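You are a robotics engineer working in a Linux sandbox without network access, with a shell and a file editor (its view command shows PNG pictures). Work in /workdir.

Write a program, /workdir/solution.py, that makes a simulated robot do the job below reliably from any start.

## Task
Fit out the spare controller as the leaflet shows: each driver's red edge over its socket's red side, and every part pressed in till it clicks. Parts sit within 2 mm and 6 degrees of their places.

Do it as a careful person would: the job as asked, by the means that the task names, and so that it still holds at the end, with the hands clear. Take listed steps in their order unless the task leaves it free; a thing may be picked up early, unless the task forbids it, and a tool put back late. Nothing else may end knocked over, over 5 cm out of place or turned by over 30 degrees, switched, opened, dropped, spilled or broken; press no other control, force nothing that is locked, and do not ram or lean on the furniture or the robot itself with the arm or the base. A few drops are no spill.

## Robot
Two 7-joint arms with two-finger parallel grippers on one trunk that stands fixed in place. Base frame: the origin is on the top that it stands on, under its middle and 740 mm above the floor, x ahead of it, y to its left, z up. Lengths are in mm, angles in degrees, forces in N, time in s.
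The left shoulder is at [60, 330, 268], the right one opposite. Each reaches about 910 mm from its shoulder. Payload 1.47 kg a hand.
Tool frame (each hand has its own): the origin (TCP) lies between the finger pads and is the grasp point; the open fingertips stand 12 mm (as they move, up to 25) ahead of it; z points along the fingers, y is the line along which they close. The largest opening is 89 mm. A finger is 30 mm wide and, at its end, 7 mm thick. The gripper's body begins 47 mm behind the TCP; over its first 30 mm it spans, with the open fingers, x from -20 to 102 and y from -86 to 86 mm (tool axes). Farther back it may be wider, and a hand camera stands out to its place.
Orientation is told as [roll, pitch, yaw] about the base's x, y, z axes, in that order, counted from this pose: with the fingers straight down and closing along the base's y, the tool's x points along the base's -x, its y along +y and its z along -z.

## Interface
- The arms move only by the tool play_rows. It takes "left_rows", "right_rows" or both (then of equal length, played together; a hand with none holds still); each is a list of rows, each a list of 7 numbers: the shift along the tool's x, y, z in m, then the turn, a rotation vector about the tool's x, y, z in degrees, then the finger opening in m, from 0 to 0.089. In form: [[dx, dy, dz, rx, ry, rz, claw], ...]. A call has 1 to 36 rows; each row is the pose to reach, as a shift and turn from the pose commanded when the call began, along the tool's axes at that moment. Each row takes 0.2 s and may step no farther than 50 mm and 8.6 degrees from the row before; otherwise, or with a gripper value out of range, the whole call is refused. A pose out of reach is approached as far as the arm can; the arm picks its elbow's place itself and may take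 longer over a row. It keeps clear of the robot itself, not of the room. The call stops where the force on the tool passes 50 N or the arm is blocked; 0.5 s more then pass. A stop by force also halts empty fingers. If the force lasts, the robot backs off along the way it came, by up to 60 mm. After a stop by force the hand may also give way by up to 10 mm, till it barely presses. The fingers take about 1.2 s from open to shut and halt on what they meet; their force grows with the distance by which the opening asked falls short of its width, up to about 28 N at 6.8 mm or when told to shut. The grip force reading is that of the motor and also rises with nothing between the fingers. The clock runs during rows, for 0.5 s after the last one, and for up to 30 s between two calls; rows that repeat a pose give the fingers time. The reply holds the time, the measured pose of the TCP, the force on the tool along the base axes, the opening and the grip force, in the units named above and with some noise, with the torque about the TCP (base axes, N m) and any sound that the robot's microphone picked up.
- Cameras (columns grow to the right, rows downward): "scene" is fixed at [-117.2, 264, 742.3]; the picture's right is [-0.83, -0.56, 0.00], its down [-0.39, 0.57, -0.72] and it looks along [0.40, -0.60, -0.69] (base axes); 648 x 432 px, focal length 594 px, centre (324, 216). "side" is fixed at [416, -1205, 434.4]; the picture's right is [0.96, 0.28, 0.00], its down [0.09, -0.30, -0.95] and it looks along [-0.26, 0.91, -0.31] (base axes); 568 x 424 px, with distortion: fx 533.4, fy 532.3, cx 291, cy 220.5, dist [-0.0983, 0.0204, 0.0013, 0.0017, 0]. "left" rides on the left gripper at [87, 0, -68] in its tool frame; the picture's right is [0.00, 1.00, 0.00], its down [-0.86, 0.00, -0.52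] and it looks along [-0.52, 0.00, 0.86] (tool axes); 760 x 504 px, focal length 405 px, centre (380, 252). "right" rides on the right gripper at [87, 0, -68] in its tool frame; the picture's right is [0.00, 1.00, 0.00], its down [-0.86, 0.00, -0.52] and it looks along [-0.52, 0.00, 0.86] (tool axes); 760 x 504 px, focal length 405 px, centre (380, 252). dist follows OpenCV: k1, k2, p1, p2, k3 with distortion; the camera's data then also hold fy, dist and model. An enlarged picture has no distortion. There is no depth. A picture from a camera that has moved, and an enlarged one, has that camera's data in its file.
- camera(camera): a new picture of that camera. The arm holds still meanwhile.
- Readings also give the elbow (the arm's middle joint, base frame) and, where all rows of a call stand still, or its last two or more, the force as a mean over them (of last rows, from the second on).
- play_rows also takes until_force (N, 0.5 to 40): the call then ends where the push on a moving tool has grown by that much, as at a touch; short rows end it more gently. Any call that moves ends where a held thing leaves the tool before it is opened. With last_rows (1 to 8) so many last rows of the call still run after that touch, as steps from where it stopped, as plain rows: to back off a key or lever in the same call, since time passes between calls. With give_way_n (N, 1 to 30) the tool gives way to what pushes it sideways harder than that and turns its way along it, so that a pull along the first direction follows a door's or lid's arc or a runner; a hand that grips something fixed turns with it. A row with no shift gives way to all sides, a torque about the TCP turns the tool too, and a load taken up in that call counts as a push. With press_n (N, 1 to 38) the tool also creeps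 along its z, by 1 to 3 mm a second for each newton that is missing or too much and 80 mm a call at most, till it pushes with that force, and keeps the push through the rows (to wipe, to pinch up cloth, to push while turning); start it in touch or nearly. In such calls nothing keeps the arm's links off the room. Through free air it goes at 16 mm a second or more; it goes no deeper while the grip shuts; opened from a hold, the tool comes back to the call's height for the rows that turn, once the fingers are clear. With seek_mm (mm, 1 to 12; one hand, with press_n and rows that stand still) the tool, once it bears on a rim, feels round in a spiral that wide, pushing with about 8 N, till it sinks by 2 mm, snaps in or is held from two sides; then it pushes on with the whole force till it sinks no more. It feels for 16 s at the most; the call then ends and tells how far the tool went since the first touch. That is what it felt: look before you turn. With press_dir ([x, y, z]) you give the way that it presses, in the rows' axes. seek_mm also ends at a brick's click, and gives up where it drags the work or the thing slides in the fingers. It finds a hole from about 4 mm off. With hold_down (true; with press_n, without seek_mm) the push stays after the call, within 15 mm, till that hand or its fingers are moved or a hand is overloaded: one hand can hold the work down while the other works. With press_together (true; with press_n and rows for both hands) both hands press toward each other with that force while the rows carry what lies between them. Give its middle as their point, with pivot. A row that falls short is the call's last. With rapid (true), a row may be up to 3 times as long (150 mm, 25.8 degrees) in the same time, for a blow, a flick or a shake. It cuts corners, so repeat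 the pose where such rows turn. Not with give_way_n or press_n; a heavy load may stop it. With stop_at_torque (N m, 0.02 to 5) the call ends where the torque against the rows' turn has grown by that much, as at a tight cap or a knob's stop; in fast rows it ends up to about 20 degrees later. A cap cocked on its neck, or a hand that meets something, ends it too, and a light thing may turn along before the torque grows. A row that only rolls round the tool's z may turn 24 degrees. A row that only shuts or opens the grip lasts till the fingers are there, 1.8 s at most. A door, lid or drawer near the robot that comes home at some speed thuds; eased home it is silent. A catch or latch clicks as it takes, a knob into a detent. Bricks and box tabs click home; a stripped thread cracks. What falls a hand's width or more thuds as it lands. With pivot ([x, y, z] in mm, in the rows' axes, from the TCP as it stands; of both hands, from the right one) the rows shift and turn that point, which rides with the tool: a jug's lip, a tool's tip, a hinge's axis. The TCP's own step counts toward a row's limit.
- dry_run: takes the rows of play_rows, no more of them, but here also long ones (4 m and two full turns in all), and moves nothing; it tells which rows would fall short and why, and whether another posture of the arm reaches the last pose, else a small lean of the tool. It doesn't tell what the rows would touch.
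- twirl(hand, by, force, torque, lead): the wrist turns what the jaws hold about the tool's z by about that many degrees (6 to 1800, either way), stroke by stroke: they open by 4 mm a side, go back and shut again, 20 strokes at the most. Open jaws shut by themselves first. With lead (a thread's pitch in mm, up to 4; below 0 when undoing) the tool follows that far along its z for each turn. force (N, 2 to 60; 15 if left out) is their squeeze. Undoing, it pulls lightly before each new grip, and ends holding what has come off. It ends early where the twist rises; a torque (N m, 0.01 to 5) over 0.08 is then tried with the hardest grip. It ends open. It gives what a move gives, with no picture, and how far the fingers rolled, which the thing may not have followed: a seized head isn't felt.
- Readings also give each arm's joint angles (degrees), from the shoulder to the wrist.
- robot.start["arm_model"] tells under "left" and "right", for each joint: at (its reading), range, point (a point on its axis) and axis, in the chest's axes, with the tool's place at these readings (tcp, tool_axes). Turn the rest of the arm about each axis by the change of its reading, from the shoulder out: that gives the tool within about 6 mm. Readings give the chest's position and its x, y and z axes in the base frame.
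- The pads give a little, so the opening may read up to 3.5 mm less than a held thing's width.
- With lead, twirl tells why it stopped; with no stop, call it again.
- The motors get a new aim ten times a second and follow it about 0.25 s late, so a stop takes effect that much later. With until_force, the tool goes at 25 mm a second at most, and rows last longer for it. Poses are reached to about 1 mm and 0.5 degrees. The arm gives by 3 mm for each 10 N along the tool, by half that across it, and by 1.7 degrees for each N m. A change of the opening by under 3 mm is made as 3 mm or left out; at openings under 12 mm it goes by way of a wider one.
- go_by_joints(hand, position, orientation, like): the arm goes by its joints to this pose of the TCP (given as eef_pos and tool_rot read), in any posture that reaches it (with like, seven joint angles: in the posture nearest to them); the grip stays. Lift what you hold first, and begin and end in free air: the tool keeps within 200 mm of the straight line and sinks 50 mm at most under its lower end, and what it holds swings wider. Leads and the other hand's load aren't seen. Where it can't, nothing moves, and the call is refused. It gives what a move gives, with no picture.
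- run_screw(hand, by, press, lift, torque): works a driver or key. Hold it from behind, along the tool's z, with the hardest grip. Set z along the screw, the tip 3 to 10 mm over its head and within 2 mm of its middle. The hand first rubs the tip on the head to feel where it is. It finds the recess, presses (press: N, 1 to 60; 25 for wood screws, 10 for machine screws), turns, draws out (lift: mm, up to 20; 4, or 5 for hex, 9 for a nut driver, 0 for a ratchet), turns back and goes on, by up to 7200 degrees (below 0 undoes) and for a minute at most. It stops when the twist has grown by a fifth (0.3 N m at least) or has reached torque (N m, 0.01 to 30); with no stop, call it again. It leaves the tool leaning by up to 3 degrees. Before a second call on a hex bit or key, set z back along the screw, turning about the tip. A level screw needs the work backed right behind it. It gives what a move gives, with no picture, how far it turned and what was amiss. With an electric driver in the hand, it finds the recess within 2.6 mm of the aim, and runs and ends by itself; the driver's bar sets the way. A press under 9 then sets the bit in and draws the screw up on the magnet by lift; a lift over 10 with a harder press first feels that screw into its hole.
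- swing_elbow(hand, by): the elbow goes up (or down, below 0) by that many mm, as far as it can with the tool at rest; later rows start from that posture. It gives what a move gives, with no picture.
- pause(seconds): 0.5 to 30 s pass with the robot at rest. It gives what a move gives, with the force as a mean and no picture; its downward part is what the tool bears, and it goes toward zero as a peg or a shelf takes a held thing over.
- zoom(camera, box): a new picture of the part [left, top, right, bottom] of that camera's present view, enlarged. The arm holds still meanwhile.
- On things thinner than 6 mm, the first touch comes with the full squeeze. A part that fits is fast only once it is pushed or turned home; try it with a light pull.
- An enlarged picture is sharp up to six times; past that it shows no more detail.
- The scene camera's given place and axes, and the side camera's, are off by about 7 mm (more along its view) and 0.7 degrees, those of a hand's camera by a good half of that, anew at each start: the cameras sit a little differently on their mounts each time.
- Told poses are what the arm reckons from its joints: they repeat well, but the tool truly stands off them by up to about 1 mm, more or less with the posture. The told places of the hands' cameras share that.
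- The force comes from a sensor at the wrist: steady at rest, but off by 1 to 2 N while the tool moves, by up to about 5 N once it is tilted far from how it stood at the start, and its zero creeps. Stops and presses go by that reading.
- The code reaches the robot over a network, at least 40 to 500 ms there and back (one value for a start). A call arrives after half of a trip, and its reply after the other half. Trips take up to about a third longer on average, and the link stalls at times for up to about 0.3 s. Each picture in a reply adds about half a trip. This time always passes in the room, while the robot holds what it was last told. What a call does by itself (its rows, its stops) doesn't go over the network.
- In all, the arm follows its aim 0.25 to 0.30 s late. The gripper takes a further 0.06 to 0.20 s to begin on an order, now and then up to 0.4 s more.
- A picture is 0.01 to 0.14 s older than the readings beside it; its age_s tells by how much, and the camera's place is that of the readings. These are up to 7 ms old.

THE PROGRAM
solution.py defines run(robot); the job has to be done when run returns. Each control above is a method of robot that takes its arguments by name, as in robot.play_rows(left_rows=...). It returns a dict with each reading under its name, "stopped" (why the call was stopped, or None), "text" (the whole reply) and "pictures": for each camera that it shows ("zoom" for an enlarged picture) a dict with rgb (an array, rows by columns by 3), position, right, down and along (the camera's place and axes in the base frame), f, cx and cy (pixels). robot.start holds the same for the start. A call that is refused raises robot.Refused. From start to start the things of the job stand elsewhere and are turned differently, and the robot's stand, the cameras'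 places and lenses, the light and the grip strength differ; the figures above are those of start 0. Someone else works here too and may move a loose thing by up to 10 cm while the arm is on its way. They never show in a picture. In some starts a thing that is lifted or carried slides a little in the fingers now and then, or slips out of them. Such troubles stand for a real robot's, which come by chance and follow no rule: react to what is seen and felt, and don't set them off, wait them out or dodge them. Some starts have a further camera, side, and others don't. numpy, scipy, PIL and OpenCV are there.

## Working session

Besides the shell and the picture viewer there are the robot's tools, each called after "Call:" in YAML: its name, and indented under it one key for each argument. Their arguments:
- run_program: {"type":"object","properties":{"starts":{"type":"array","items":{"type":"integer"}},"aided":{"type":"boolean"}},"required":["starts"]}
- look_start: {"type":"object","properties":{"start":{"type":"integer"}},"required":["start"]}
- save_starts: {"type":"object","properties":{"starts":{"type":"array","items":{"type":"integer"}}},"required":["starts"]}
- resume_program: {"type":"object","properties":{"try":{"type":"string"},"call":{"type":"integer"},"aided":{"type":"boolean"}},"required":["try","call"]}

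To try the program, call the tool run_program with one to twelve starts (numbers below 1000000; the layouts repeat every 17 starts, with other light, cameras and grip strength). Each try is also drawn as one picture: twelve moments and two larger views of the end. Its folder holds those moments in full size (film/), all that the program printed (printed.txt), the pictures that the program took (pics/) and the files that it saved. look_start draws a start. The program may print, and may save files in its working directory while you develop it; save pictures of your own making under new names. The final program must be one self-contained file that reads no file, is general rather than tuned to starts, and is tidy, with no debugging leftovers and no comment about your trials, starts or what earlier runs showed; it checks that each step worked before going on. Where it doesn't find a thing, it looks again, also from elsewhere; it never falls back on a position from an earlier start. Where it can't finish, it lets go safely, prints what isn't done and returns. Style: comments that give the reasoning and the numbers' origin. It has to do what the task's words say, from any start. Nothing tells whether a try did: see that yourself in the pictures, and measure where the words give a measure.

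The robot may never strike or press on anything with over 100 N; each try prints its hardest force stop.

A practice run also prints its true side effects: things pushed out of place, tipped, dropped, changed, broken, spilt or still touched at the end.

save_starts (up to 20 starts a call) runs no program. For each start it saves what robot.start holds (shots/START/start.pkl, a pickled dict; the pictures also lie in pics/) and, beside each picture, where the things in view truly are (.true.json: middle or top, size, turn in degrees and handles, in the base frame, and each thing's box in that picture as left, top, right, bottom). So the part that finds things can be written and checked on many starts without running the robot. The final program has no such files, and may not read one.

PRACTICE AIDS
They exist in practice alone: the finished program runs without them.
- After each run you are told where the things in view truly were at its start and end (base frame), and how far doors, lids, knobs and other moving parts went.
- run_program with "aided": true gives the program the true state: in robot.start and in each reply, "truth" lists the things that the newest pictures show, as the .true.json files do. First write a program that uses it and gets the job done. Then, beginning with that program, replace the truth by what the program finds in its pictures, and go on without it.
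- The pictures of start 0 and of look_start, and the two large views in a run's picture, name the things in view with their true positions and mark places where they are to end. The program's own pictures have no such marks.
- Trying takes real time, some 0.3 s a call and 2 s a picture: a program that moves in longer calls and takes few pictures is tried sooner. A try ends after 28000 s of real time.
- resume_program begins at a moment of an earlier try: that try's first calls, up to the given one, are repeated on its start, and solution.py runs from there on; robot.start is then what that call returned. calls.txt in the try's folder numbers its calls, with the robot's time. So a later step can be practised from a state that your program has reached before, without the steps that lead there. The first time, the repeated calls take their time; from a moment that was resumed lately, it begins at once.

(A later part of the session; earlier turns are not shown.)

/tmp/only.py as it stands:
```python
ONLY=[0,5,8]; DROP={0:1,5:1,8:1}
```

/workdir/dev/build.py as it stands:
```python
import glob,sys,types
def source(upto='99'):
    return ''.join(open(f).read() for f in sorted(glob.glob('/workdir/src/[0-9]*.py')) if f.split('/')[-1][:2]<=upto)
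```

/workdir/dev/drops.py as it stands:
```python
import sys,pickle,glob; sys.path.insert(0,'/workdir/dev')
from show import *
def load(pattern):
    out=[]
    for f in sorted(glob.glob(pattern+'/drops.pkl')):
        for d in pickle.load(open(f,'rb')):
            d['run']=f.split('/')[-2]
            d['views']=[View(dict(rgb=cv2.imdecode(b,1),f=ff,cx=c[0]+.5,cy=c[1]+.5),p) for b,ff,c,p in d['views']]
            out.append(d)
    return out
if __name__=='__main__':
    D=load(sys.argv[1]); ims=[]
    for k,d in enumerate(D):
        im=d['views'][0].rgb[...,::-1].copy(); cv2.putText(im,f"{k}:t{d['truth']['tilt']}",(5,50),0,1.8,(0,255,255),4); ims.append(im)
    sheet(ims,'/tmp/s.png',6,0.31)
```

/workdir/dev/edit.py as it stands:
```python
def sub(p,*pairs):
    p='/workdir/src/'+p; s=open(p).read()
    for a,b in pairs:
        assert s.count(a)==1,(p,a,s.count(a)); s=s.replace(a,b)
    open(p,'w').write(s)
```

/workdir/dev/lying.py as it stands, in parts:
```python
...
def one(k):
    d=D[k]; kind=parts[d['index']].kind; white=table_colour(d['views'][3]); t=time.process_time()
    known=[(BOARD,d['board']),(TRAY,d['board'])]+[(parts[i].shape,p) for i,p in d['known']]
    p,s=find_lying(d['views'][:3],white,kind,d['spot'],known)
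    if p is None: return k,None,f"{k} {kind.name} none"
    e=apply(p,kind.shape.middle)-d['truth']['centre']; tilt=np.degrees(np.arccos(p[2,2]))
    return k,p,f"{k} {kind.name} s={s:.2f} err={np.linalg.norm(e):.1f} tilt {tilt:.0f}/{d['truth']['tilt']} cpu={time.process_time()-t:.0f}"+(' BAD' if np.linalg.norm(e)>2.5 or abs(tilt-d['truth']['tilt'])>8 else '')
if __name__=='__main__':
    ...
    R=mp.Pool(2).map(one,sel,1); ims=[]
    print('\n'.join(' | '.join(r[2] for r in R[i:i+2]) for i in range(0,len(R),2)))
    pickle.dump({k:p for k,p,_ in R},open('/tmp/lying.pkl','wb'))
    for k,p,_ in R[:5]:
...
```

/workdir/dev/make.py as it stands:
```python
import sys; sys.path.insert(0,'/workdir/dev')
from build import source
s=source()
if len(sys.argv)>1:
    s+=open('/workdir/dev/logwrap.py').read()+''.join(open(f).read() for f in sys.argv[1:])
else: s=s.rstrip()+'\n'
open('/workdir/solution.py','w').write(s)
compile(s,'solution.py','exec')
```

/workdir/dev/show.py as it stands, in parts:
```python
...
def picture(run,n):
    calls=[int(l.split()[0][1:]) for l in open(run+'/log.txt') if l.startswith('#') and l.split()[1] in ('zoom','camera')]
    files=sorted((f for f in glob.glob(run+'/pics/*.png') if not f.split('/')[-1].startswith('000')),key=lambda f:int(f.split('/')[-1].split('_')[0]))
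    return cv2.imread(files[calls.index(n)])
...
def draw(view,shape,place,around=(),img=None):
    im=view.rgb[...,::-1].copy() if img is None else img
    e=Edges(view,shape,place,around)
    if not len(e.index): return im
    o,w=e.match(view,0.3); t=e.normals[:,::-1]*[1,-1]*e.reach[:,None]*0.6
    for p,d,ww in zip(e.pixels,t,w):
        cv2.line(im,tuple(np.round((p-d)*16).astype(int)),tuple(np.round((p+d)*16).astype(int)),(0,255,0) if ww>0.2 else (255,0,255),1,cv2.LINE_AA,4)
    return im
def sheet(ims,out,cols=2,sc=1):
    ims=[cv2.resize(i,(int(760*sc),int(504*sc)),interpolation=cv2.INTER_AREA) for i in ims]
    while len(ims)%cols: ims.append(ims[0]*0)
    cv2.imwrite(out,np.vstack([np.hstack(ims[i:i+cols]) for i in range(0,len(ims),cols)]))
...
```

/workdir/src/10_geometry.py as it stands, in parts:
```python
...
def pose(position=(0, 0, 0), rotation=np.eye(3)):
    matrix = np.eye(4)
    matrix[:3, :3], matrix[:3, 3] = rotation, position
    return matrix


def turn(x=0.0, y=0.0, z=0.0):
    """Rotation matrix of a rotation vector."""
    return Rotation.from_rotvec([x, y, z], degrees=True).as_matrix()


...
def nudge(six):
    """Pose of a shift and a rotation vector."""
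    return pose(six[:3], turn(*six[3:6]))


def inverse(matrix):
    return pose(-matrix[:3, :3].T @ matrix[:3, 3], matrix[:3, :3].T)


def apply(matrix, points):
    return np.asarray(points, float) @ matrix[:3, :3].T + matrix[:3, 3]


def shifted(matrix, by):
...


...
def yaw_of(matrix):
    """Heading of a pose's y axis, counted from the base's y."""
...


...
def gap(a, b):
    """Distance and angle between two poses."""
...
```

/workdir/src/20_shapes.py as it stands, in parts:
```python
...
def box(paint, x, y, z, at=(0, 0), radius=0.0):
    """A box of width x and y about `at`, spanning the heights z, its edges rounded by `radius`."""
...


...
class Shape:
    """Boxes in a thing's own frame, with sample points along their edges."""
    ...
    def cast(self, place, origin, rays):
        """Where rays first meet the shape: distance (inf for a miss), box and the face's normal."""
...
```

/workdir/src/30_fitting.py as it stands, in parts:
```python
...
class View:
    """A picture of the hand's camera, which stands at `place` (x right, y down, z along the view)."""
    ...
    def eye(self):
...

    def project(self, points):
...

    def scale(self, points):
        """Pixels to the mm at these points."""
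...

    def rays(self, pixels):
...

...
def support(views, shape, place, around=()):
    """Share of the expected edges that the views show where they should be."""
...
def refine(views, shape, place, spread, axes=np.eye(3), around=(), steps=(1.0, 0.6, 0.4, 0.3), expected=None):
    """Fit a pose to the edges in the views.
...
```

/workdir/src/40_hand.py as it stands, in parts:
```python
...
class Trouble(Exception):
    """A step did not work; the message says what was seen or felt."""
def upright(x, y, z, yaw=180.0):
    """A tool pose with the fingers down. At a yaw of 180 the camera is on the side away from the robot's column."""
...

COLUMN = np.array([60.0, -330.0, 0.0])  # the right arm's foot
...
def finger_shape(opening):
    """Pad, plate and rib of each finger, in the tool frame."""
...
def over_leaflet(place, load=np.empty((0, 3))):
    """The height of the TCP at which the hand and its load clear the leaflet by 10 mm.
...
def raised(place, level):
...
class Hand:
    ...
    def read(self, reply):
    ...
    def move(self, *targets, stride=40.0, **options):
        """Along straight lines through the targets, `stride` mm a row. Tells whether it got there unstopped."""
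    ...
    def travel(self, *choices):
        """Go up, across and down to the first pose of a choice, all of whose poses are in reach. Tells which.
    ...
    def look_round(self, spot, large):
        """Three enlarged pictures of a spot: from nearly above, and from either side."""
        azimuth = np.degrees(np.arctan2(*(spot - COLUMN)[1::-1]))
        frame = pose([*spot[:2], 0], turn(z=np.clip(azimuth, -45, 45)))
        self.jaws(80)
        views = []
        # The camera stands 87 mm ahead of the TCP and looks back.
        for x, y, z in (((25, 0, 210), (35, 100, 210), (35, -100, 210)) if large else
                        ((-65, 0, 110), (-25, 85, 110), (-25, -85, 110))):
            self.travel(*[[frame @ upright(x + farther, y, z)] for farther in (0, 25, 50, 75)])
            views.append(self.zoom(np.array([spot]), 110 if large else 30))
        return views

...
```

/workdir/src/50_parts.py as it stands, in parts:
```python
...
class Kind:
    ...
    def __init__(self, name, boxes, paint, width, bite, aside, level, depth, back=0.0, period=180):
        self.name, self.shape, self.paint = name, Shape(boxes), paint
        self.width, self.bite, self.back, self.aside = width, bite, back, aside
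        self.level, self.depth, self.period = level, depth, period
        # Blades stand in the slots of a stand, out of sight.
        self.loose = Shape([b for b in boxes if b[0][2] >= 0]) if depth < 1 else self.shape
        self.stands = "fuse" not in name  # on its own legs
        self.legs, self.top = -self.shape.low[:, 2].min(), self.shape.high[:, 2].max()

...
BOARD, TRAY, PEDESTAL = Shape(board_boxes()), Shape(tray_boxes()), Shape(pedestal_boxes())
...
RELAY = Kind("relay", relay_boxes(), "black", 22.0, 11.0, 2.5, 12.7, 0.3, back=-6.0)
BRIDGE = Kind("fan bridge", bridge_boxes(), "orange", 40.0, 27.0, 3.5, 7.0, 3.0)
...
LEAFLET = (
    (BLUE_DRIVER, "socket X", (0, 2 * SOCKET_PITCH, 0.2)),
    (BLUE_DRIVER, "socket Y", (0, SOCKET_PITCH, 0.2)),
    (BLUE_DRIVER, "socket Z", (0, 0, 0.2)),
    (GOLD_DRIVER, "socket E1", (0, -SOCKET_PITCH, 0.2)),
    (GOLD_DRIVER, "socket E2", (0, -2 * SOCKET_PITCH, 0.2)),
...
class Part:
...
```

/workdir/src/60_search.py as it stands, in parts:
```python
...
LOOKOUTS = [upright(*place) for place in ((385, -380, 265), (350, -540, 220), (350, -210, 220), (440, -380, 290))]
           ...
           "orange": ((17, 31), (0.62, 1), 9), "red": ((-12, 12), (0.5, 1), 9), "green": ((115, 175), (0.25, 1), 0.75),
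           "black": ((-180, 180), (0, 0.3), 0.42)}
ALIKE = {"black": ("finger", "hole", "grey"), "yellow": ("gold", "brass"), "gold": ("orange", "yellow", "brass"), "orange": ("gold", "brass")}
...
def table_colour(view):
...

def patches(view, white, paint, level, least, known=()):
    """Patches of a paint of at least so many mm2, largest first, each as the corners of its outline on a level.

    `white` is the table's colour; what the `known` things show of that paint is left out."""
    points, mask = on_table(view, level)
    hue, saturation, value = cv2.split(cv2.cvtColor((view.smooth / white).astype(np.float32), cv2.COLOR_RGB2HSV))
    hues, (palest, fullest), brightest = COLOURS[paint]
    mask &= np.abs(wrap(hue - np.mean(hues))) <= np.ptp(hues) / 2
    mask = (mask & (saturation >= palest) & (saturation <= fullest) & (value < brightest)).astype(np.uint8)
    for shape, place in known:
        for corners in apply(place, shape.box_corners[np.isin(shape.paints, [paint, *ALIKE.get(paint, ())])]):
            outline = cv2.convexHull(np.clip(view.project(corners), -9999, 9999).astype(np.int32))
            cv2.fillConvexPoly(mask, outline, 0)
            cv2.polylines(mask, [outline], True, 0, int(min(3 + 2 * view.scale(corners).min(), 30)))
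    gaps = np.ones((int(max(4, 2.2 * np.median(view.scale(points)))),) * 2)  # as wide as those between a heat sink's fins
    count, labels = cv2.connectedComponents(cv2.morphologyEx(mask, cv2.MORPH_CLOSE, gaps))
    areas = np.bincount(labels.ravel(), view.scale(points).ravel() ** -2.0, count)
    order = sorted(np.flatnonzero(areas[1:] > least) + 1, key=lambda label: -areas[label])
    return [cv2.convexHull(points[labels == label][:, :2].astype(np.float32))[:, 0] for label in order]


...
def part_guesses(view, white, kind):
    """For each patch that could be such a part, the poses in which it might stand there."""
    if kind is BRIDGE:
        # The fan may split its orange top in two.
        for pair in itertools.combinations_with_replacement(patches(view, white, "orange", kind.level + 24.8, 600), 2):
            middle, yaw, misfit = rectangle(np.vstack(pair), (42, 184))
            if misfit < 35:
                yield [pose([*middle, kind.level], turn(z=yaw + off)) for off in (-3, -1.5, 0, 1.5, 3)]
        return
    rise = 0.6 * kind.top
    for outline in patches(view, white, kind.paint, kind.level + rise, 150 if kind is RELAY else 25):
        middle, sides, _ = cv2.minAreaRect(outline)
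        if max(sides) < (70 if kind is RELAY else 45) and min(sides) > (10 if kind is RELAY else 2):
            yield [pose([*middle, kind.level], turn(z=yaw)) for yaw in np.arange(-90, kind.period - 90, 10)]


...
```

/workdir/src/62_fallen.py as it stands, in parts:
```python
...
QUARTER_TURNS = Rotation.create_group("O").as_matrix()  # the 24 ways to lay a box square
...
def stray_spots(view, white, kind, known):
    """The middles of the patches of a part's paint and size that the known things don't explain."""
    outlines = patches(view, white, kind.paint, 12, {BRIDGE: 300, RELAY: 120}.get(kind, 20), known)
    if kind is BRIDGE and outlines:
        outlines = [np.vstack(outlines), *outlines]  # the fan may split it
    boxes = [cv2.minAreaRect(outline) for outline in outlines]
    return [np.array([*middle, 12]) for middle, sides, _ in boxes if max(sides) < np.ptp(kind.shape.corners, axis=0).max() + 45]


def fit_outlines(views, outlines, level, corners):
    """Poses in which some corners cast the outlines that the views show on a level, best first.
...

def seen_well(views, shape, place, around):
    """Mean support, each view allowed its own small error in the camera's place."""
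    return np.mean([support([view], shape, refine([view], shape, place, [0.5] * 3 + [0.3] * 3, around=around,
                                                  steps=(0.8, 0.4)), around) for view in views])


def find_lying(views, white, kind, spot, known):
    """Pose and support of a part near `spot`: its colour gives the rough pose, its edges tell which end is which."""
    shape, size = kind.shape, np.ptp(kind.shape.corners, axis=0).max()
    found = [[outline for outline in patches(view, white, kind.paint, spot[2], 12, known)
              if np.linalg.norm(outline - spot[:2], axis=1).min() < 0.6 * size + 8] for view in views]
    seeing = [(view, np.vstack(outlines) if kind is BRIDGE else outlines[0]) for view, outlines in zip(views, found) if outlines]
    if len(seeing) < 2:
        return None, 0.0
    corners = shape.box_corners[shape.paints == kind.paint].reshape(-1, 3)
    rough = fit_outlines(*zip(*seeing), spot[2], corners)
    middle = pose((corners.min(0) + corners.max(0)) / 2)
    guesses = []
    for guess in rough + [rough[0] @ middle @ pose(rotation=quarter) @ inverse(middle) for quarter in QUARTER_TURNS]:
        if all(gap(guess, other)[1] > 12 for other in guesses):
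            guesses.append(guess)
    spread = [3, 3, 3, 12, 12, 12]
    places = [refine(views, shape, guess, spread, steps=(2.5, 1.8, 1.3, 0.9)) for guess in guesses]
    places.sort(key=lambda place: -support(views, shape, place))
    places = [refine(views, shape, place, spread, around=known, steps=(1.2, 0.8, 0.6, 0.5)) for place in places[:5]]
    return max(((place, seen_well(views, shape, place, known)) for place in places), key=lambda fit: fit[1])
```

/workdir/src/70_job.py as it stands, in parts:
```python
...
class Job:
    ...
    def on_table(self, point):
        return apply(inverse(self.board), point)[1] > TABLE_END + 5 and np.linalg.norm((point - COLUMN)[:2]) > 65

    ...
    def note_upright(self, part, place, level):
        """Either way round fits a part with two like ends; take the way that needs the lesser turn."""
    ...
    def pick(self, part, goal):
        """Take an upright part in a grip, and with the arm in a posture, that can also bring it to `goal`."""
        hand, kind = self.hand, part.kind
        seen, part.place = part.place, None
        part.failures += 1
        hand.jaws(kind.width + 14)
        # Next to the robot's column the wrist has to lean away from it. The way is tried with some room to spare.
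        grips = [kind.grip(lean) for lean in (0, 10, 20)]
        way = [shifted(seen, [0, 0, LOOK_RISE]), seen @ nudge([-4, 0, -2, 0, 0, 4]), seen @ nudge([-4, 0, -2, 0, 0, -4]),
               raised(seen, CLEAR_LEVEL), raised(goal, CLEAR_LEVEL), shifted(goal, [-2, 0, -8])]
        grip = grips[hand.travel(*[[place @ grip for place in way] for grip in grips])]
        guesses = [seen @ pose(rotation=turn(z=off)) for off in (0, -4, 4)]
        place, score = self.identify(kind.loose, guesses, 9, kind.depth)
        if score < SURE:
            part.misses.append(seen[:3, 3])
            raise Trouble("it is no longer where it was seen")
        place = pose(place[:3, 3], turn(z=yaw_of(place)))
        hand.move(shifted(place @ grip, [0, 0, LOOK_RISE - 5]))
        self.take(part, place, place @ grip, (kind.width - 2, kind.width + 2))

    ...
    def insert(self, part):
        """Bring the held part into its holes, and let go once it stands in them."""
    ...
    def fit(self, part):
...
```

View /tmp/s.png

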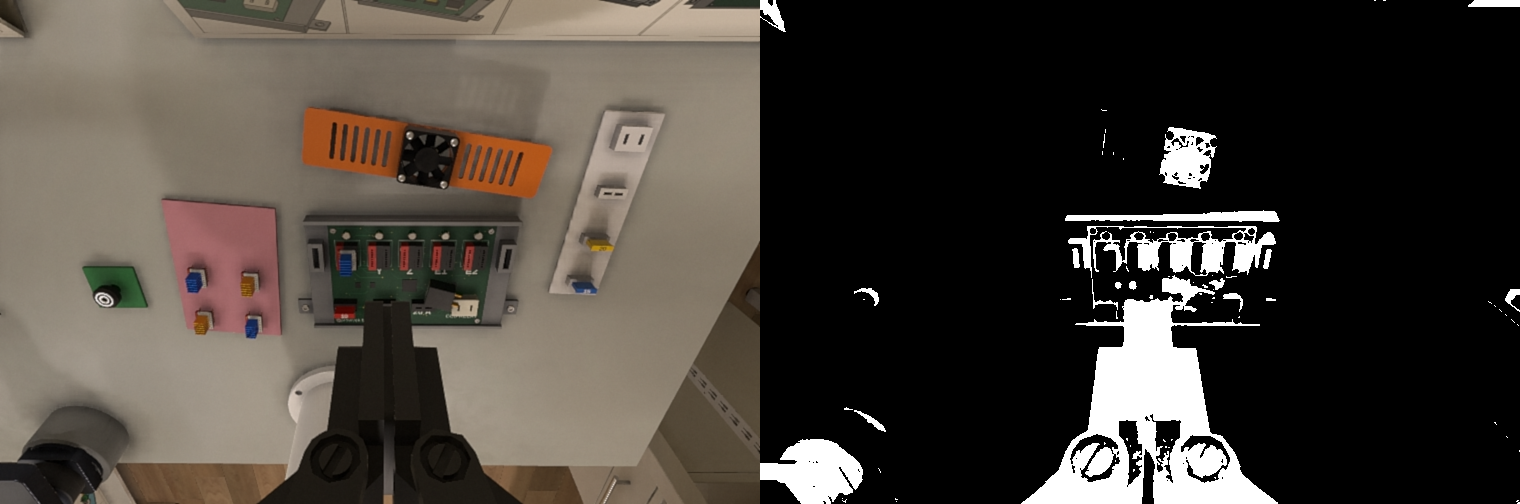

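```bash
cd /workdir && python3 - <<'E'
exec(open('dev/edit.py').read())
s=open('src/60_search.py').read()
def cut(a,b): 
    i=s.index(a); j=s.index(b,i); return s[i:j]
sub('60_search.py',
(cut('    for shape, place in known:','    count, labels'),'''    mask &= ~explained(view, known, [paint, *ALIKE.get(paint, ())])
    across = np.median(view.scale(points))
    if paint == "black":  # gaps and shadows are as dark, but narrow
        mask = cv2.morphologyEx(mask, cv2.MORPH_OPEN, np.ones((int(max(3, 2.5 * across)),) * 2))
    gaps = np.ones((int(max(4, 2.2 * across)),) * 2)  # as wide as those between a heat sink's fins
'''),
('def patches(','''def explained(view, known, paints):
    """Where the known things show one of these paints, give or take a mm."""
    mask = np.zeros(view.rgb.shape[:2], np.uint8)
    boxes = [(corners, paint) for shape, place in known for corners, paint in zip(apply(place, shape.box_corners), shape.paints)]
    for corners, paint in sorted(boxes, key=lambda box: box[0][:, 2].max()):  # higher ones hide lower ones
        outline = cv2.convexHull(np.clip(view.project(corners), -9999, 9999).astype(np.int32))
        cv2.fillConvexPoly(mask, outline, int(paint in paints))
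        if paint in paints:
            cv2.polylines(mask, [outline], True, 1, int(min(3 + 2 * view.scale(corners).min(), 30)))
    return mask


def patches('''),
('"black": ((-180, 180), (0, 0.3), 0.42)','"black": ((-180, 180), (0, 0.3), 0.5)'))
sub('62_fallen.py',('''if max(sides) < np.ptp(kind.shape.corners, axis=0).max() + 45]''','''
            if max(sides) < np.ptp(kind.shape.corners, axis=0).max() + 45 and middle[0] < 440]  # beyond are the leaflet's pictures'''),('sides, _ in boxes \n','sides, _ in boxes\n'))
sub('70_job.py',('COLUMN)[:2]) > 65','COLUMN)[:2]) > 85'))
sub('40_hand.py',('np.clip(azimuth, -45, 45)','np.clip(azimuth, -70, 70)'),
('''            self.travel(*[[frame @ upright(x + farther, y, z)] for farther in (0, 25, 50, 75)])
''','''            places = [frame @ upright(x + farther, y, z) for farther in range(0, 126, 25)]
            self.travel(*[[raised(place, over_leaflet(place))] for place in places])
'''))
E
cat > dev/spots.py <<'E'
import sys,time; sys.path.insert(0,'/workdir/dev')
from drops import *
D=load('runs/026_*'); parts=[Part(*s) for s in LEAFLET]; o=[]
for k,d in enumerate(D):
    kind=parts[d['index']].kind; v=d['views'][3]; white=table_colour(v)
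    known=[(finger_shape(0),LOOKOUTS[0]),(BOARD,d['board']),(TRAY,d['board'])]+[(parts[i].shape,p) for i,p in d['known']]
    S=[s for s in stray_spots(v,white,kind,known) if np.linalg.norm((s-COLUMN)[:2])>85 and s[1]>d['board'][1,3]-320]
    e=sorted(np.linalg.norm(s[:2]-d['truth']['centre'][:2]) for s in S)
    o.append(f"{k}:{kind.name[:6]} n{len(S)} e{e[0] if e else -1:.0f}")
print(' | '.join(o))
E
python3 dev/spots.py; cat > dev/relook.py <<'E'
"""python3 dev/relook.py RUN [i..]: rerun logged find_lying calls, draw"""
import sys,time; sys.path.insert(0,'/workdir/dev')
from show import *
KINDS={k.name:k for k,_,_ in LEAFLET}
def calls(run):
    out=[]
    for vs,white,name,spot,known in pickle.load(open(run+'/lying.pkl','rb')):
        out.append((lambda vs=vs:[View(dict(rgb=picture(run,n)[...,::-1],f=f,cx=c[0]+.5,cy=c[1]+.5),p) for n,f,c,p in vs],white,KINDS[name],spot,[(Shape(list(zip(a,b,c,d))),q) for a,b,c,d,q in known]))
    return out
if __name__=='__main__':
    C=calls(sys.argv[1]); ims=[]
    for i in map(int,sys.argv[2:]):
        vs,white,kind,spot,known=C[i]; vs=vs(); p,s=find_lying(vs,white,kind,spot,known)
        print(i,kind.name,None if p is None else (apply(p,kind.shape.middle),round(np.degrees(np.arccos(p[2,2])))),round(s,2))
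        for v in vs:
            im=v.rgb[...,::-1].copy() if p is None else draw(v,kind.shape,p,known)
            for o in patches(v,white,kind.paint,spot[2],12,known): cv2.polylines(im,[v.project(np.c_[o,np.full(len(o),spot[2])]).astype(np.int32)],True,(0,255,255),1)
            ims.append(im)
    sheet(ims,'/tmp/s.png',3,0.55)
E
python3 dev/relook.py runs/028_start4 6
```

```text
0:red fu n1 e7 | 1:blue f n1 e8 | 2:yellow n1 e11 | 3:relay n7 e4 | 4:fan br n3 e9 | 5:red fu n2 e7 | 6:blue f n2 e3 | 7:yellow n1 e4 | 8:relay n6 e3 | 9:fan br n2 e5 | 10:red fu n1 e6 | 11:blue f n1 e9 | 12:yellow n1 e9 | 13:relay n4 e8 | 14:fan br n3 e11 | 15:red fu n1 e10 | 16:blue f n1 e11 | 17:yellow n1 e9 | 18:relay n4 e7 | 19:blue d n1 e6 | 20:gold d n2 e15 | 21:gold d n2 e8 | 22:red fu n4 e9 | 23:blue f n2 e6 | 24:yellow n1 e9 | 25:relay n7 e6 | 26:fan br n2 e17 | 27:red fu n1 e5 | 28:blue f n1 e7 | 29:yellow n1 e5 | 30:relay n4 e3 | 31:fan br n2 e5
6 relay (array([ 237.36, -442.41,    7.88]), 59) 0.21
```

View /tmp/s.png

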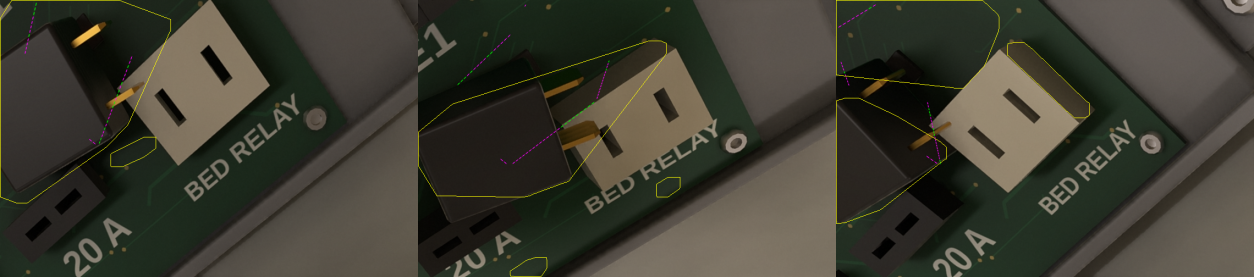

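```bash
cd /workdir && cat > /tmp/m.py <<'E'
import sys; sys.path.insert(0,'/workdir/dev')
from drops import *
from relook import calls
D=load('runs/026_*'); ims=[]
sets=[(D[k]['views'][0],table_colour(D[k]['views'][3])) for k in (3,8,13,18,25,30)]
c=calls('runs/028_start4')[6]; sets+=[(v,c[1]) for v in c[0]()[:2]]
for v,white in sets:
    rgb=cv2.GaussianBlur(v.smooth,(0,0),2)/white; hsv=cv2.cvtColor(rgb.astype(np.float32),cv2.COLOR_RGB2HSV)
    s,val=hsv[...,1],hsv[...,2]
    m=np.zeros(s.shape+(3,),np.uint8); d=val<0.5
    m[d&(s<0.3)]=(0,0,160); m[d&(s<0.2)]=(0,200,200); m[d&(s<0.12)]=(255,255,255)
    ims+=[np.clip(rgb[...,::-1]**0.7*200,0,255).astype(np.uint8),m]
sheet(ims,'/tmp/s.png',4,0.42)
E
python3 /tmp/m.py
```

```text
(no output)
```

View /tmp/s.png

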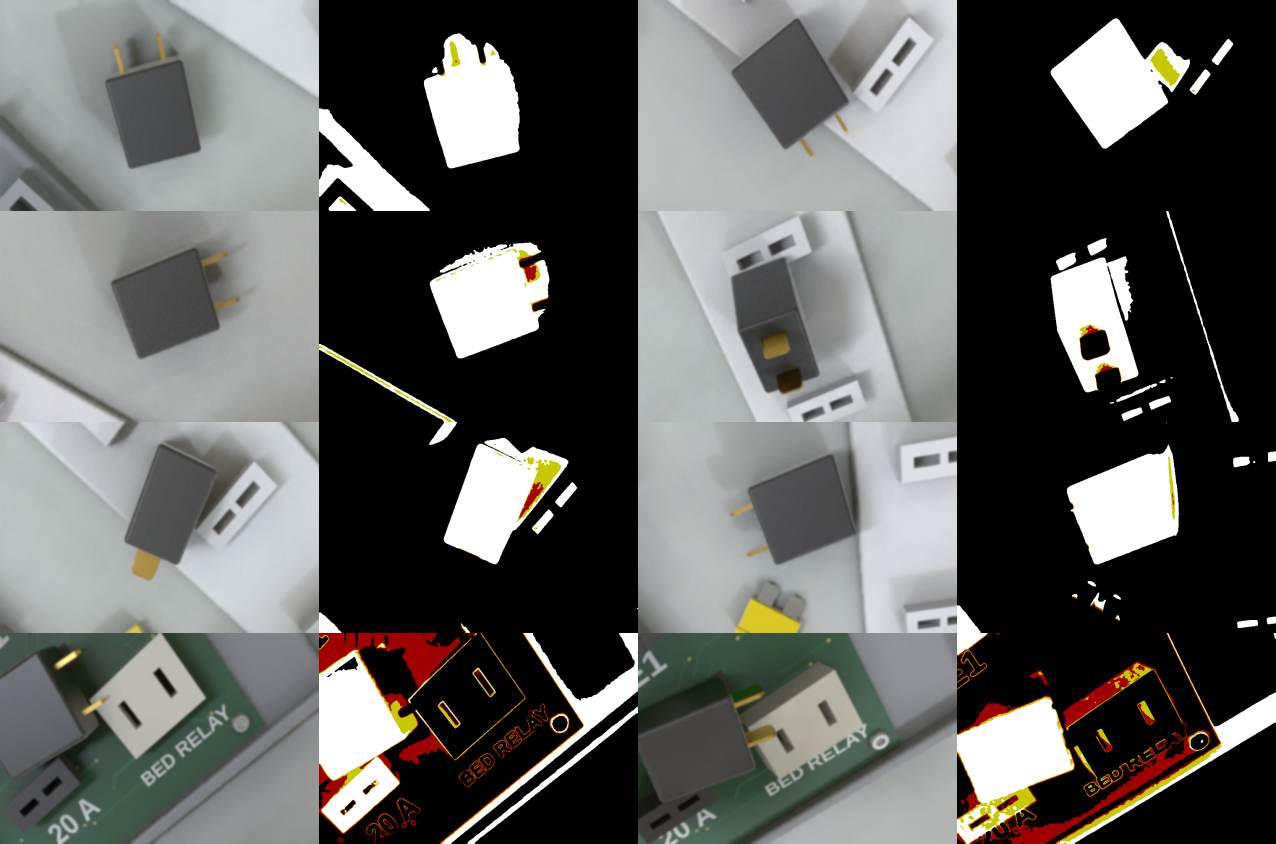

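```bash
cd /workdir && python3 - <<'E'
exec(open('dev/edit.py').read())
s=open('src/62_fallen.py').read()
def cut(a,b=None): 
    i=s.index(a); j=s.index(b,i) if b else len(s); return s[i:j]
sub('60_search.py',
('"black": ((-180, 180), (0, 0.3), 0.5)}','"black": ((-180, 180), (0, 0.18), 0.38), "glare": ((-180, 180), (0, 0.18), 0.58)}'),
(open('src/60_search.py').read().split('ALIKE = ')[1].split('\n')[0],'''{"black": ("finger", "hole", "grey"), "glare": ("black", "finger", "hole", "grey"), "yellow": ("gold", "brass"),
         "gold": ("orange", "yellow", "brass"), "orange": ("gold", "brass")}'''),
('''    hue, saturation, value = cv2.split(cv2.cvtColor((view.smooth / white).astype(np.float32), cv2.COLOR_RGB2HSV))
''','''    across = np.median(view.scale(points))
    colours = (cv2.GaussianBlur(view.smooth, (0, 0), 0.3 + 0.15 * across) / white).astype(np.float32)
    hue, saturation, value = cv2.split(cv2.cvtColor(colours, cv2.COLOR_RGB2HSV))
'''),
('''    across = np.median(view.scale(points))
    if paint == "black":''','''    if paint in RELAY.shades:'''),
('''    for outline in patches(view, white, kind.paint, kind.level + rise, 150 if kind is RELAY else 25):
        middle, sides, _ = cv2.minAreaRect(outline)
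        if max(sides) < (70 if kind is RELAY else 45) and min(sides) > (10 if kind is RELAY else 2):
            yield [pose([*middle, kind.level], turn(z=yaw)) for yaw in np.arange(-90, kind.period - 90, 10)]
''','''    for shade in kind.shades:
        for outline in patches(view, white, shade, kind.level + rise, 150 if kind is RELAY else 25):
            middle, sides, _ = cv2.minAreaRect(outline)
            if max(sides) < (70 if kind is RELAY else 45) and min(sides) > (10 if kind is RELAY else 2):
                yield [pose([*middle, kind.level], turn(z=yaw)) for yaw in np.arange(-90, kind.period - 90, 10)]
'''))
sub('50_parts.py',('''        self.stands =''','''        self.feet = Shape([b for b in boxes if b[0][2] < 0])
        self.shades = (paint, "glare") if paint == "black" else (paint,)  # black may mirror the light
        self.stands ='''))
sub('62_fallen.py',
('''    outlines = patches(view, white, kind.paint, 12, {BRIDGE: 300, RELAY: 120}.get(kind, 20), known)
''','''    least = {BRIDGE: 300, RELAY: 120}.get(kind, 20)
    outlines = [outline for shade in kind.shades for outline in patches(view, white, shade, 12, least, known)]
'''),
(cut('def seen_well('),'''def seen_well(views, shape, place, around):
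    """Mean support, each view allowed its own small error in the camera's place."""
    return np.mean([support([view], shape, refine([view], shape, place, [0.5] * 3 + [0.3] * 3, around=around,
                                                  steps=(0.8, 0.4)), around) for view in views])


def find_lying(views, white, kind, spot, known):
    """Pose and support of a part near `spot`: its colour gives the rough pose, its edges tell which end is which."""
    shape, size = kind.shape, np.ptp(kind.shape.corners, axis=0).max()
    corners = shape.box_corners[shape.paints == kind.paint].reshape(-1, 3)
    middle = pose((corners.min(0) + corners.max(0)) / 2)
    quarters = [middle @ pose(rotation=quarter) @ inverse(middle) for quarter in QUARTER_TURNS]
    guesses = []
    for shade in kind.shades:
        found = [[outline for outline in patches(view, white, shade, spot[2], 12, known)
                  if np.linalg.norm(outline - spot[:2], axis=1).min() < 0.6 * size + 8] for view in views]
        seeing = [(view, np.vstack(some) if kind is BRIDGE else some[0]) for view, some in zip(views, found) if some]
        rough = fit_outlines(*zip(*seeing), spot[2], corners) if len(seeing) > 1 else []
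        for guess in rough + [best @ quarter for best in rough[:1] for quarter in quarters]:
            if all(gap(guess, other)[1] > 12 or gap(guess, other)[0] > 4 for other in guesses):
                guesses.append(guess)
    if not guesses:
        return None, 0.0
    spread = [3, 3, 3, 12, 12, 12]

    def closely(guess):
        place = refine(views, shape, guess, spread, around=known, steps=(1.2, 0.8, 0.6, 0.5))
        return place, seen_well(views, shape, place, known)

    def merit(fit):  # legs have few edges, but they alone tell a block's ends apart
        return fit[1] + 0.2 * support(views, kind.feet, fit[0], [(shape, fit[0]), *known])

    places = [refine(views, shape, guess, spread, steps=(2.5, 1.8, 1.3, 0.9)) for guess in guesses]
    places.sort(key=lambda place: -support(views, shape, place))
    best = max(map(closely, places[:5]), key=merit)
    flips = [closely(best[0] @ middle @ pose(rotation=turn(*axis)) @ inverse(middle)) for axis in np.eye(3) * 180]
    return max([best, *flips], key=merit)


'''))
sub('70_job.py',('''        guesses = [seen @ pose(rotation=turn(z=off)) for off in (0, -4, 4)]
''','''        guesses = [seen @ pose(rotation=turn(z=end + off)) for end in range(0, kind.period, 180) for off in (0, -4, 4)]
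'''),
('''        place = pose(place[:3, 3], turn(z=yaw_of(place)))
        hand.move(shifted(place @ grip''','''        if gap(place, seen)[1] > 90:
            self.note_upright(part, place, seen[2, 3])
            raise Trouble("its red edge is on the other side")
        place = pose(place[:3, 3], turn(z=yaw_of(place)))
        hand.move(shifted(place @ grip'''))
E
python3 dev/spots.py; OMP_NUM_THREADS=1 python3 dev/lying.py 'runs/026_*' $(python3 -c "print(*[k for k in range(32) if k not in (4,9,14,26,31)])") | sed 's/ cpu=[0-9]*//g'
```

```text
0:red fu n1 e7 | 1:blue f n1 e8 | 2:yellow n1 e11 | 3:relay n4 e5 | 4:fan br n3 e9 | 5:red fu n2 e6 | 6:blue f n2 e3 | 7:yellow n1 e3 | 8:relay n3 e6 | 9:fan br n2 e4 | 10:red fu n1 e6 | 11:blue f n1 e9 | 12:yellow n1 e8 | 13:relay n3 e6 | 14:fan br n3 e11 | 15:red fu n1 e10 | 16:blue f n1 e11 | 17:yellow n1 e9 | 18:relay n5 e7 | 19:blue d n1 e6 | 20:gold d n2 e15 | 21:gold d n2 e8 | 22:red fu n4 e9 | 23:blue f n2 e6 | 24:yellow n1 e9 | 25:relay n4 e4 | 26:fan br n2 e18 | 27:red fu n1 e5 | 28:blue f n1 e7 | 29:yellow n1 e5 | 30:relay n3 e4 | 31:fan br n2 e5
0 red fuse s=0.82 err=0.8 tilt 87/87 | 1 blue fuse s=0.83 err=0.9 tilt 98/98
2 yellow fuse s=0.82 err=1.2 tilt 98/98 | 3 relay s=0.72 err=0.4 tilt 90/90
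5 red fuse s=0.59 err=0.8 tilt 161/161 | 6 blue fuse s=0.79 err=0.5 tilt 180/180
7 yellow fuse s=0.58 err=7.6 tilt 6/180 BAD | 8 relay s=0.71 err=1.3 tilt 90/90
10 red fuse s=0.80 err=0.4 tilt 87/87 | 11 blue fuse s=0.82 err=0.4 tilt 87/87
12 yellow fuse s=0.83 err=0.8 tilt 88/87 | 13 relay s=0.68 err=0.2 tilt 92/90
15 red fuse s=0.85 err=0.4 tilt 87/87 | 16 blue fuse s=0.86 err=0.6 tilt 86/87
17 yellow fuse s=0.84 err=0.9 tilt 87/87 | 18 relay s=0.71 err=7.1 tilt 27/154 BAD
19 blue driver s=0.91 err=0.5 tilt 103/103 | 20 gold driver s=0.91 err=0.9 tilt 0/0
21 gold driver s=0.53 err=2.5 tilt 94/102 BAD | 22 red fuse s=0.72 err=1.1 tilt 75/74
23 blue fuse s=0.81 err=0.4 tilt 87/87 | 24 yellow fuse s=0.77 err=0.4 tilt 96/97
25 relay s=0.38 err=5.6 tilt 91/90 BAD | 27 red fuse s=0.80 err=1.1 tilt 88/87
28 blue fuse s=0.86 err=0.7 tilt 86/87 | 29 yellow fuse s=0.83 err=1.1 tilt 87/87
30 relay s=0.68 err=1.2 tilt 88/90
```

```bash
cd /workdir && cat > /tmp/m.py <<'E'
import sys; sys.path.insert(0,'/workdir/dev')
from drops import *
D=load('runs/026_*'); P=pickle.load(open('/tmp/lying.pkl','rb')); parts=[Part(*s) for s in LEAFLET]; ims=[]
for k in map(int,sys.argv[1:]):
    d=D[k]; kind=parts[d['index']].kind; white=table_colour(d['views'][3]); p=P[k]
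    known=[(BOARD,d['board']),(TRAY,d['board'])]+[(parts[i].shape,q) for i,q in d['known']]
    c=kind.shape.box_corners[kind.shape.paints==kind.paint].reshape(-1,3); m=pose((c.min(0)+c.max(0))/2)
    for q in (p,p@m@pose(rotation=turn(x=180))@inverse(m)):
        q=refine(d['views'][:3],kind.shape,q,[3,3,3,12,12,12],around=known,steps=(1.2,.8,.6,.5))
        print(k,round(seen_well(d['views'][:3],kind.shape,q,known),2),round(support(d['views'][:3],kind.feet,q,[(kind.shape,q),*known]),2),'low',apply(q,kind.shape.box_corners)[...,2].min().round(1),end=' | ')
    print()
    for v in d['views'][:3]:
        im=draw(v,kind.shape,p,known)
        for sh,col in zip(kind.shades,((0,255,255),(255,255,0))):
          for o in patches(v,white,sh,12,12,known): cv2.polylines(im,[v.project(np.c_[o,np.full(len(o),12)]).astype(np.int32)],True,col,1)
        ims.append(im)
sheet(ims,'/tmp/s.png',3,0.5)
E
python3 /tmp/m.py 7 18 25 21
```

```text
7 0.58 0.36 low -7.9 | 7 0.53 0.39 low -0.9 | 
18 0.71 0.41 low -0.6 | 18 0.66 0.41 low 3.9 | 
25 0.37 0.1 low 1.2 | 25 0.34 0.18 low 1.3 | 
21 0.56 0.57 low 2.4 | 21 0.25 0.11 low 0.8 | 
```

View /tmp/s.png

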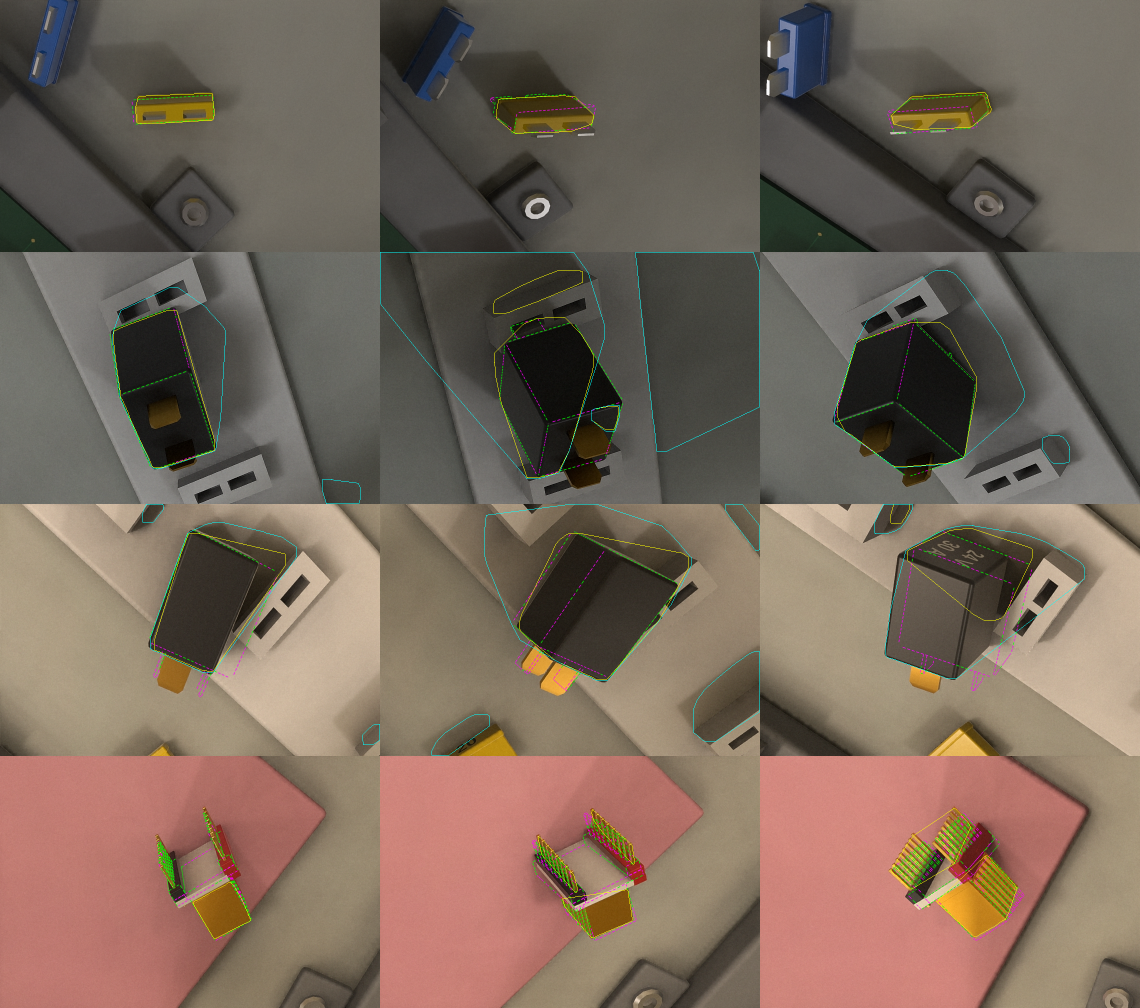

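```bash
cd /workdir && python3 - <<'E'
exec(open('dev/edit.py').read())
s=open('src/62_fallen.py').read()
def cut(a,b=None): 
    i=s.index(a); j=s.index(b,i) if b else len(s); return s[i:j]
sub('62_fallen.py',
(cut('def find_lying('),'''def brass_seen(views, white, shape, place):
    """From -1 to 1: whether the views show brass where a part so placed would show its brass legs."""
    legs = shape.box_corners[shape.paints == "brass"]
    if len(legs) == 0:
        return 0.0
    points = apply(place, (legs + legs.mean(1, keepdims=True)).reshape(-1, 3) / 2)
    votes = []
    for view in views:
        pixels = view.project(points)
        first = shape.cast(place, view.eye, view.rays(pixels))[1]
        red, green, blue = (view.colours(pixels) / white).T
        votes.append((shape.paints[first] == "brass") * np.where((blue < 0.6 * red) & (green > 0.5 * red), 1, -1))
    return np.mean(votes)


def find_lying(views, white, kind, spot, known):
    """Pose and support of a part near `spot`: its colour gives the rough pose, its edges the fine one."""
    shape, size = kind.shape, np.ptp(kind.shape.corners, axis=0).max()
    corners = shape.box_corners[shape.paints == kind.paint].reshape(-1, 3)
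    guesses = []
    for shade in kind.shades:
        found = [[outline for outline in patches(view, white, shade, spot[2], 12, known)
                  if np.linalg.norm(outline - spot[:2], axis=1).min() < 0.6 * size + 8] for view in views]
        seeing = [(view, np.vstack(some) if kind is BRIDGE else some[0]) for view, some in zip(views, found) if some]
        for guess in fit_outlines(*zip(*seeing), spot[2], corners) if len(seeing) > 1 else []:
            if all(gap(guess, other)[1] > 12 or gap(guess, other)[0] > 4 for other in guesses):
                guesses.append(guess)
    spread = np.array([3, 3, 3, 12, 12, 12])

    def beyond_edges(place):
        """Legs have few edges, but they alone tell a block's ends apart; and nothing reaches into the table."""
        return 0.2 * brass_seen(views, white, shape, place) - (apply(place, shape.box_corners)[..., 2].min() < -3)

    # Outlines leave open which side is which, so the best fit is tried in every square turn; if poor, also shaken.
    middle, chance = pose((corners.min(0) + corners.max(0)) / 2), np.random.default_rng(0)
    fits = [(-1.0, None, 0.0)]
    for shake in (0, 0.5, 0.8, 0.8, None) if guesses else ():
        places = [refine(views, shape, guess, spread, steps=(2.5, 1.8, 1.3, 0.9)) for guess in guesses]
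        for place in sorted(places, key=lambda place: -support(views, shape, place) - beyond_edges(place))[:4]:
            place = refine(views, shape, place, spread, around=known, steps=(1.2, 0.8, 0.6, 0.5))
            score = seen_well(views, shape, place, known)
            fits.append((score + beyond_edges(place), place, score))
        _, best, score = max(fits, key=lambda fit: fit[0])
        if shake is None or (shake and not 0.25 < score < 0.65):
            break
        guesses = [best @ middle @ nudge(chance.normal(0, spread) * shake) @ pose(rotation=quarter) @ inverse(middle)
                   for quarter in QUARTER_TURNS]
    return max(fits, key=lambda fit: fit[0])[1:]


'''))
sub('50_parts.py',('''        self.feet = Shape([b for b in boxes if b[0][2] < 0])
''',''))
s=open('dev/lying.py').read()
s=s.replace("""' | '.join(r[2] for r in R[i:i+2]) for i in range(0,len(R),2)""","""' | '.join(r[2] for r in R[i:i+3]) for i in range(0,len(R),3)""").replace('{kind.name} s=','{kind.name[:6]} s=')
open('dev/lying.py','w').write(s)
E
OMP_NUM_THREADS=1 python3 dev/lying.py 'runs/026_*' $(python3 -c "print(*[k for k in range(32) if k not in (4,9,14,26,31)])") | sed 's/ tilt / /g; s/ err=/ e/g; s/ cpu=/ c/g'
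```

```text
0 red fu s=0.82 e0.8 87/87 c3 | 1 blue f s=0.83 e0.9 98/98 c2 | 2 yellow s=0.82 e1.2 98/98 c2
3 relay s=0.72 e0.4 90/90 c4 | 5 red fu s=0.60 e0.8 161/161 c6 | 6 blue f s=0.79 e0.5 180/180 c2
7 yellow s=0.65 e1.5 180/180 c2 | 8 relay s=0.71 e1.3 90/90 c4 | 10 red fu s=0.80 e0.4 87/87 c2
11 blue f s=0.82 e0.4 87/87 c2 | 12 yellow s=0.83 e0.8 88/87 c2 | 13 relay s=0.68 e0.2 92/90 c4
15 red fu s=0.85 e0.4 87/87 c2 | 16 blue f s=0.86 e0.6 86/87 c3 | 17 yellow s=0.84 e0.9 87/87 c2
18 relay s=0.67 e0.5 153/154 c4 | 19 blue d s=0.91 e0.5 103/103 c7 | 20 gold d s=0.91 e0.9 0/0 c6
21 gold d s=0.83 e1.1 101/102 c7 | 22 red fu s=0.72 e1.1 75/74 c2 | 23 blue f s=0.81 e0.4 87/87 c2
24 yellow s=0.77 e0.4 96/97 c2 | 25 relay s=0.74 e0.3 89/90 c4 | 27 red fu s=0.80 e1.1 88/87 c2
28 blue f s=0.86 e0.7 86/87 c2 | 29 yellow s=0.83 e1.1 87/87 c2 | 30 relay s=0.68 e1.2 88/90 c3
```

```bash
cd /workdir; echo "ONLY=[8,9]; DROP={8:2,9:1}" > /tmp/only.py; python3 dev/make.py dev/trace.py /tmp/only.py dev/sab.py
```

```text
(no output)
```

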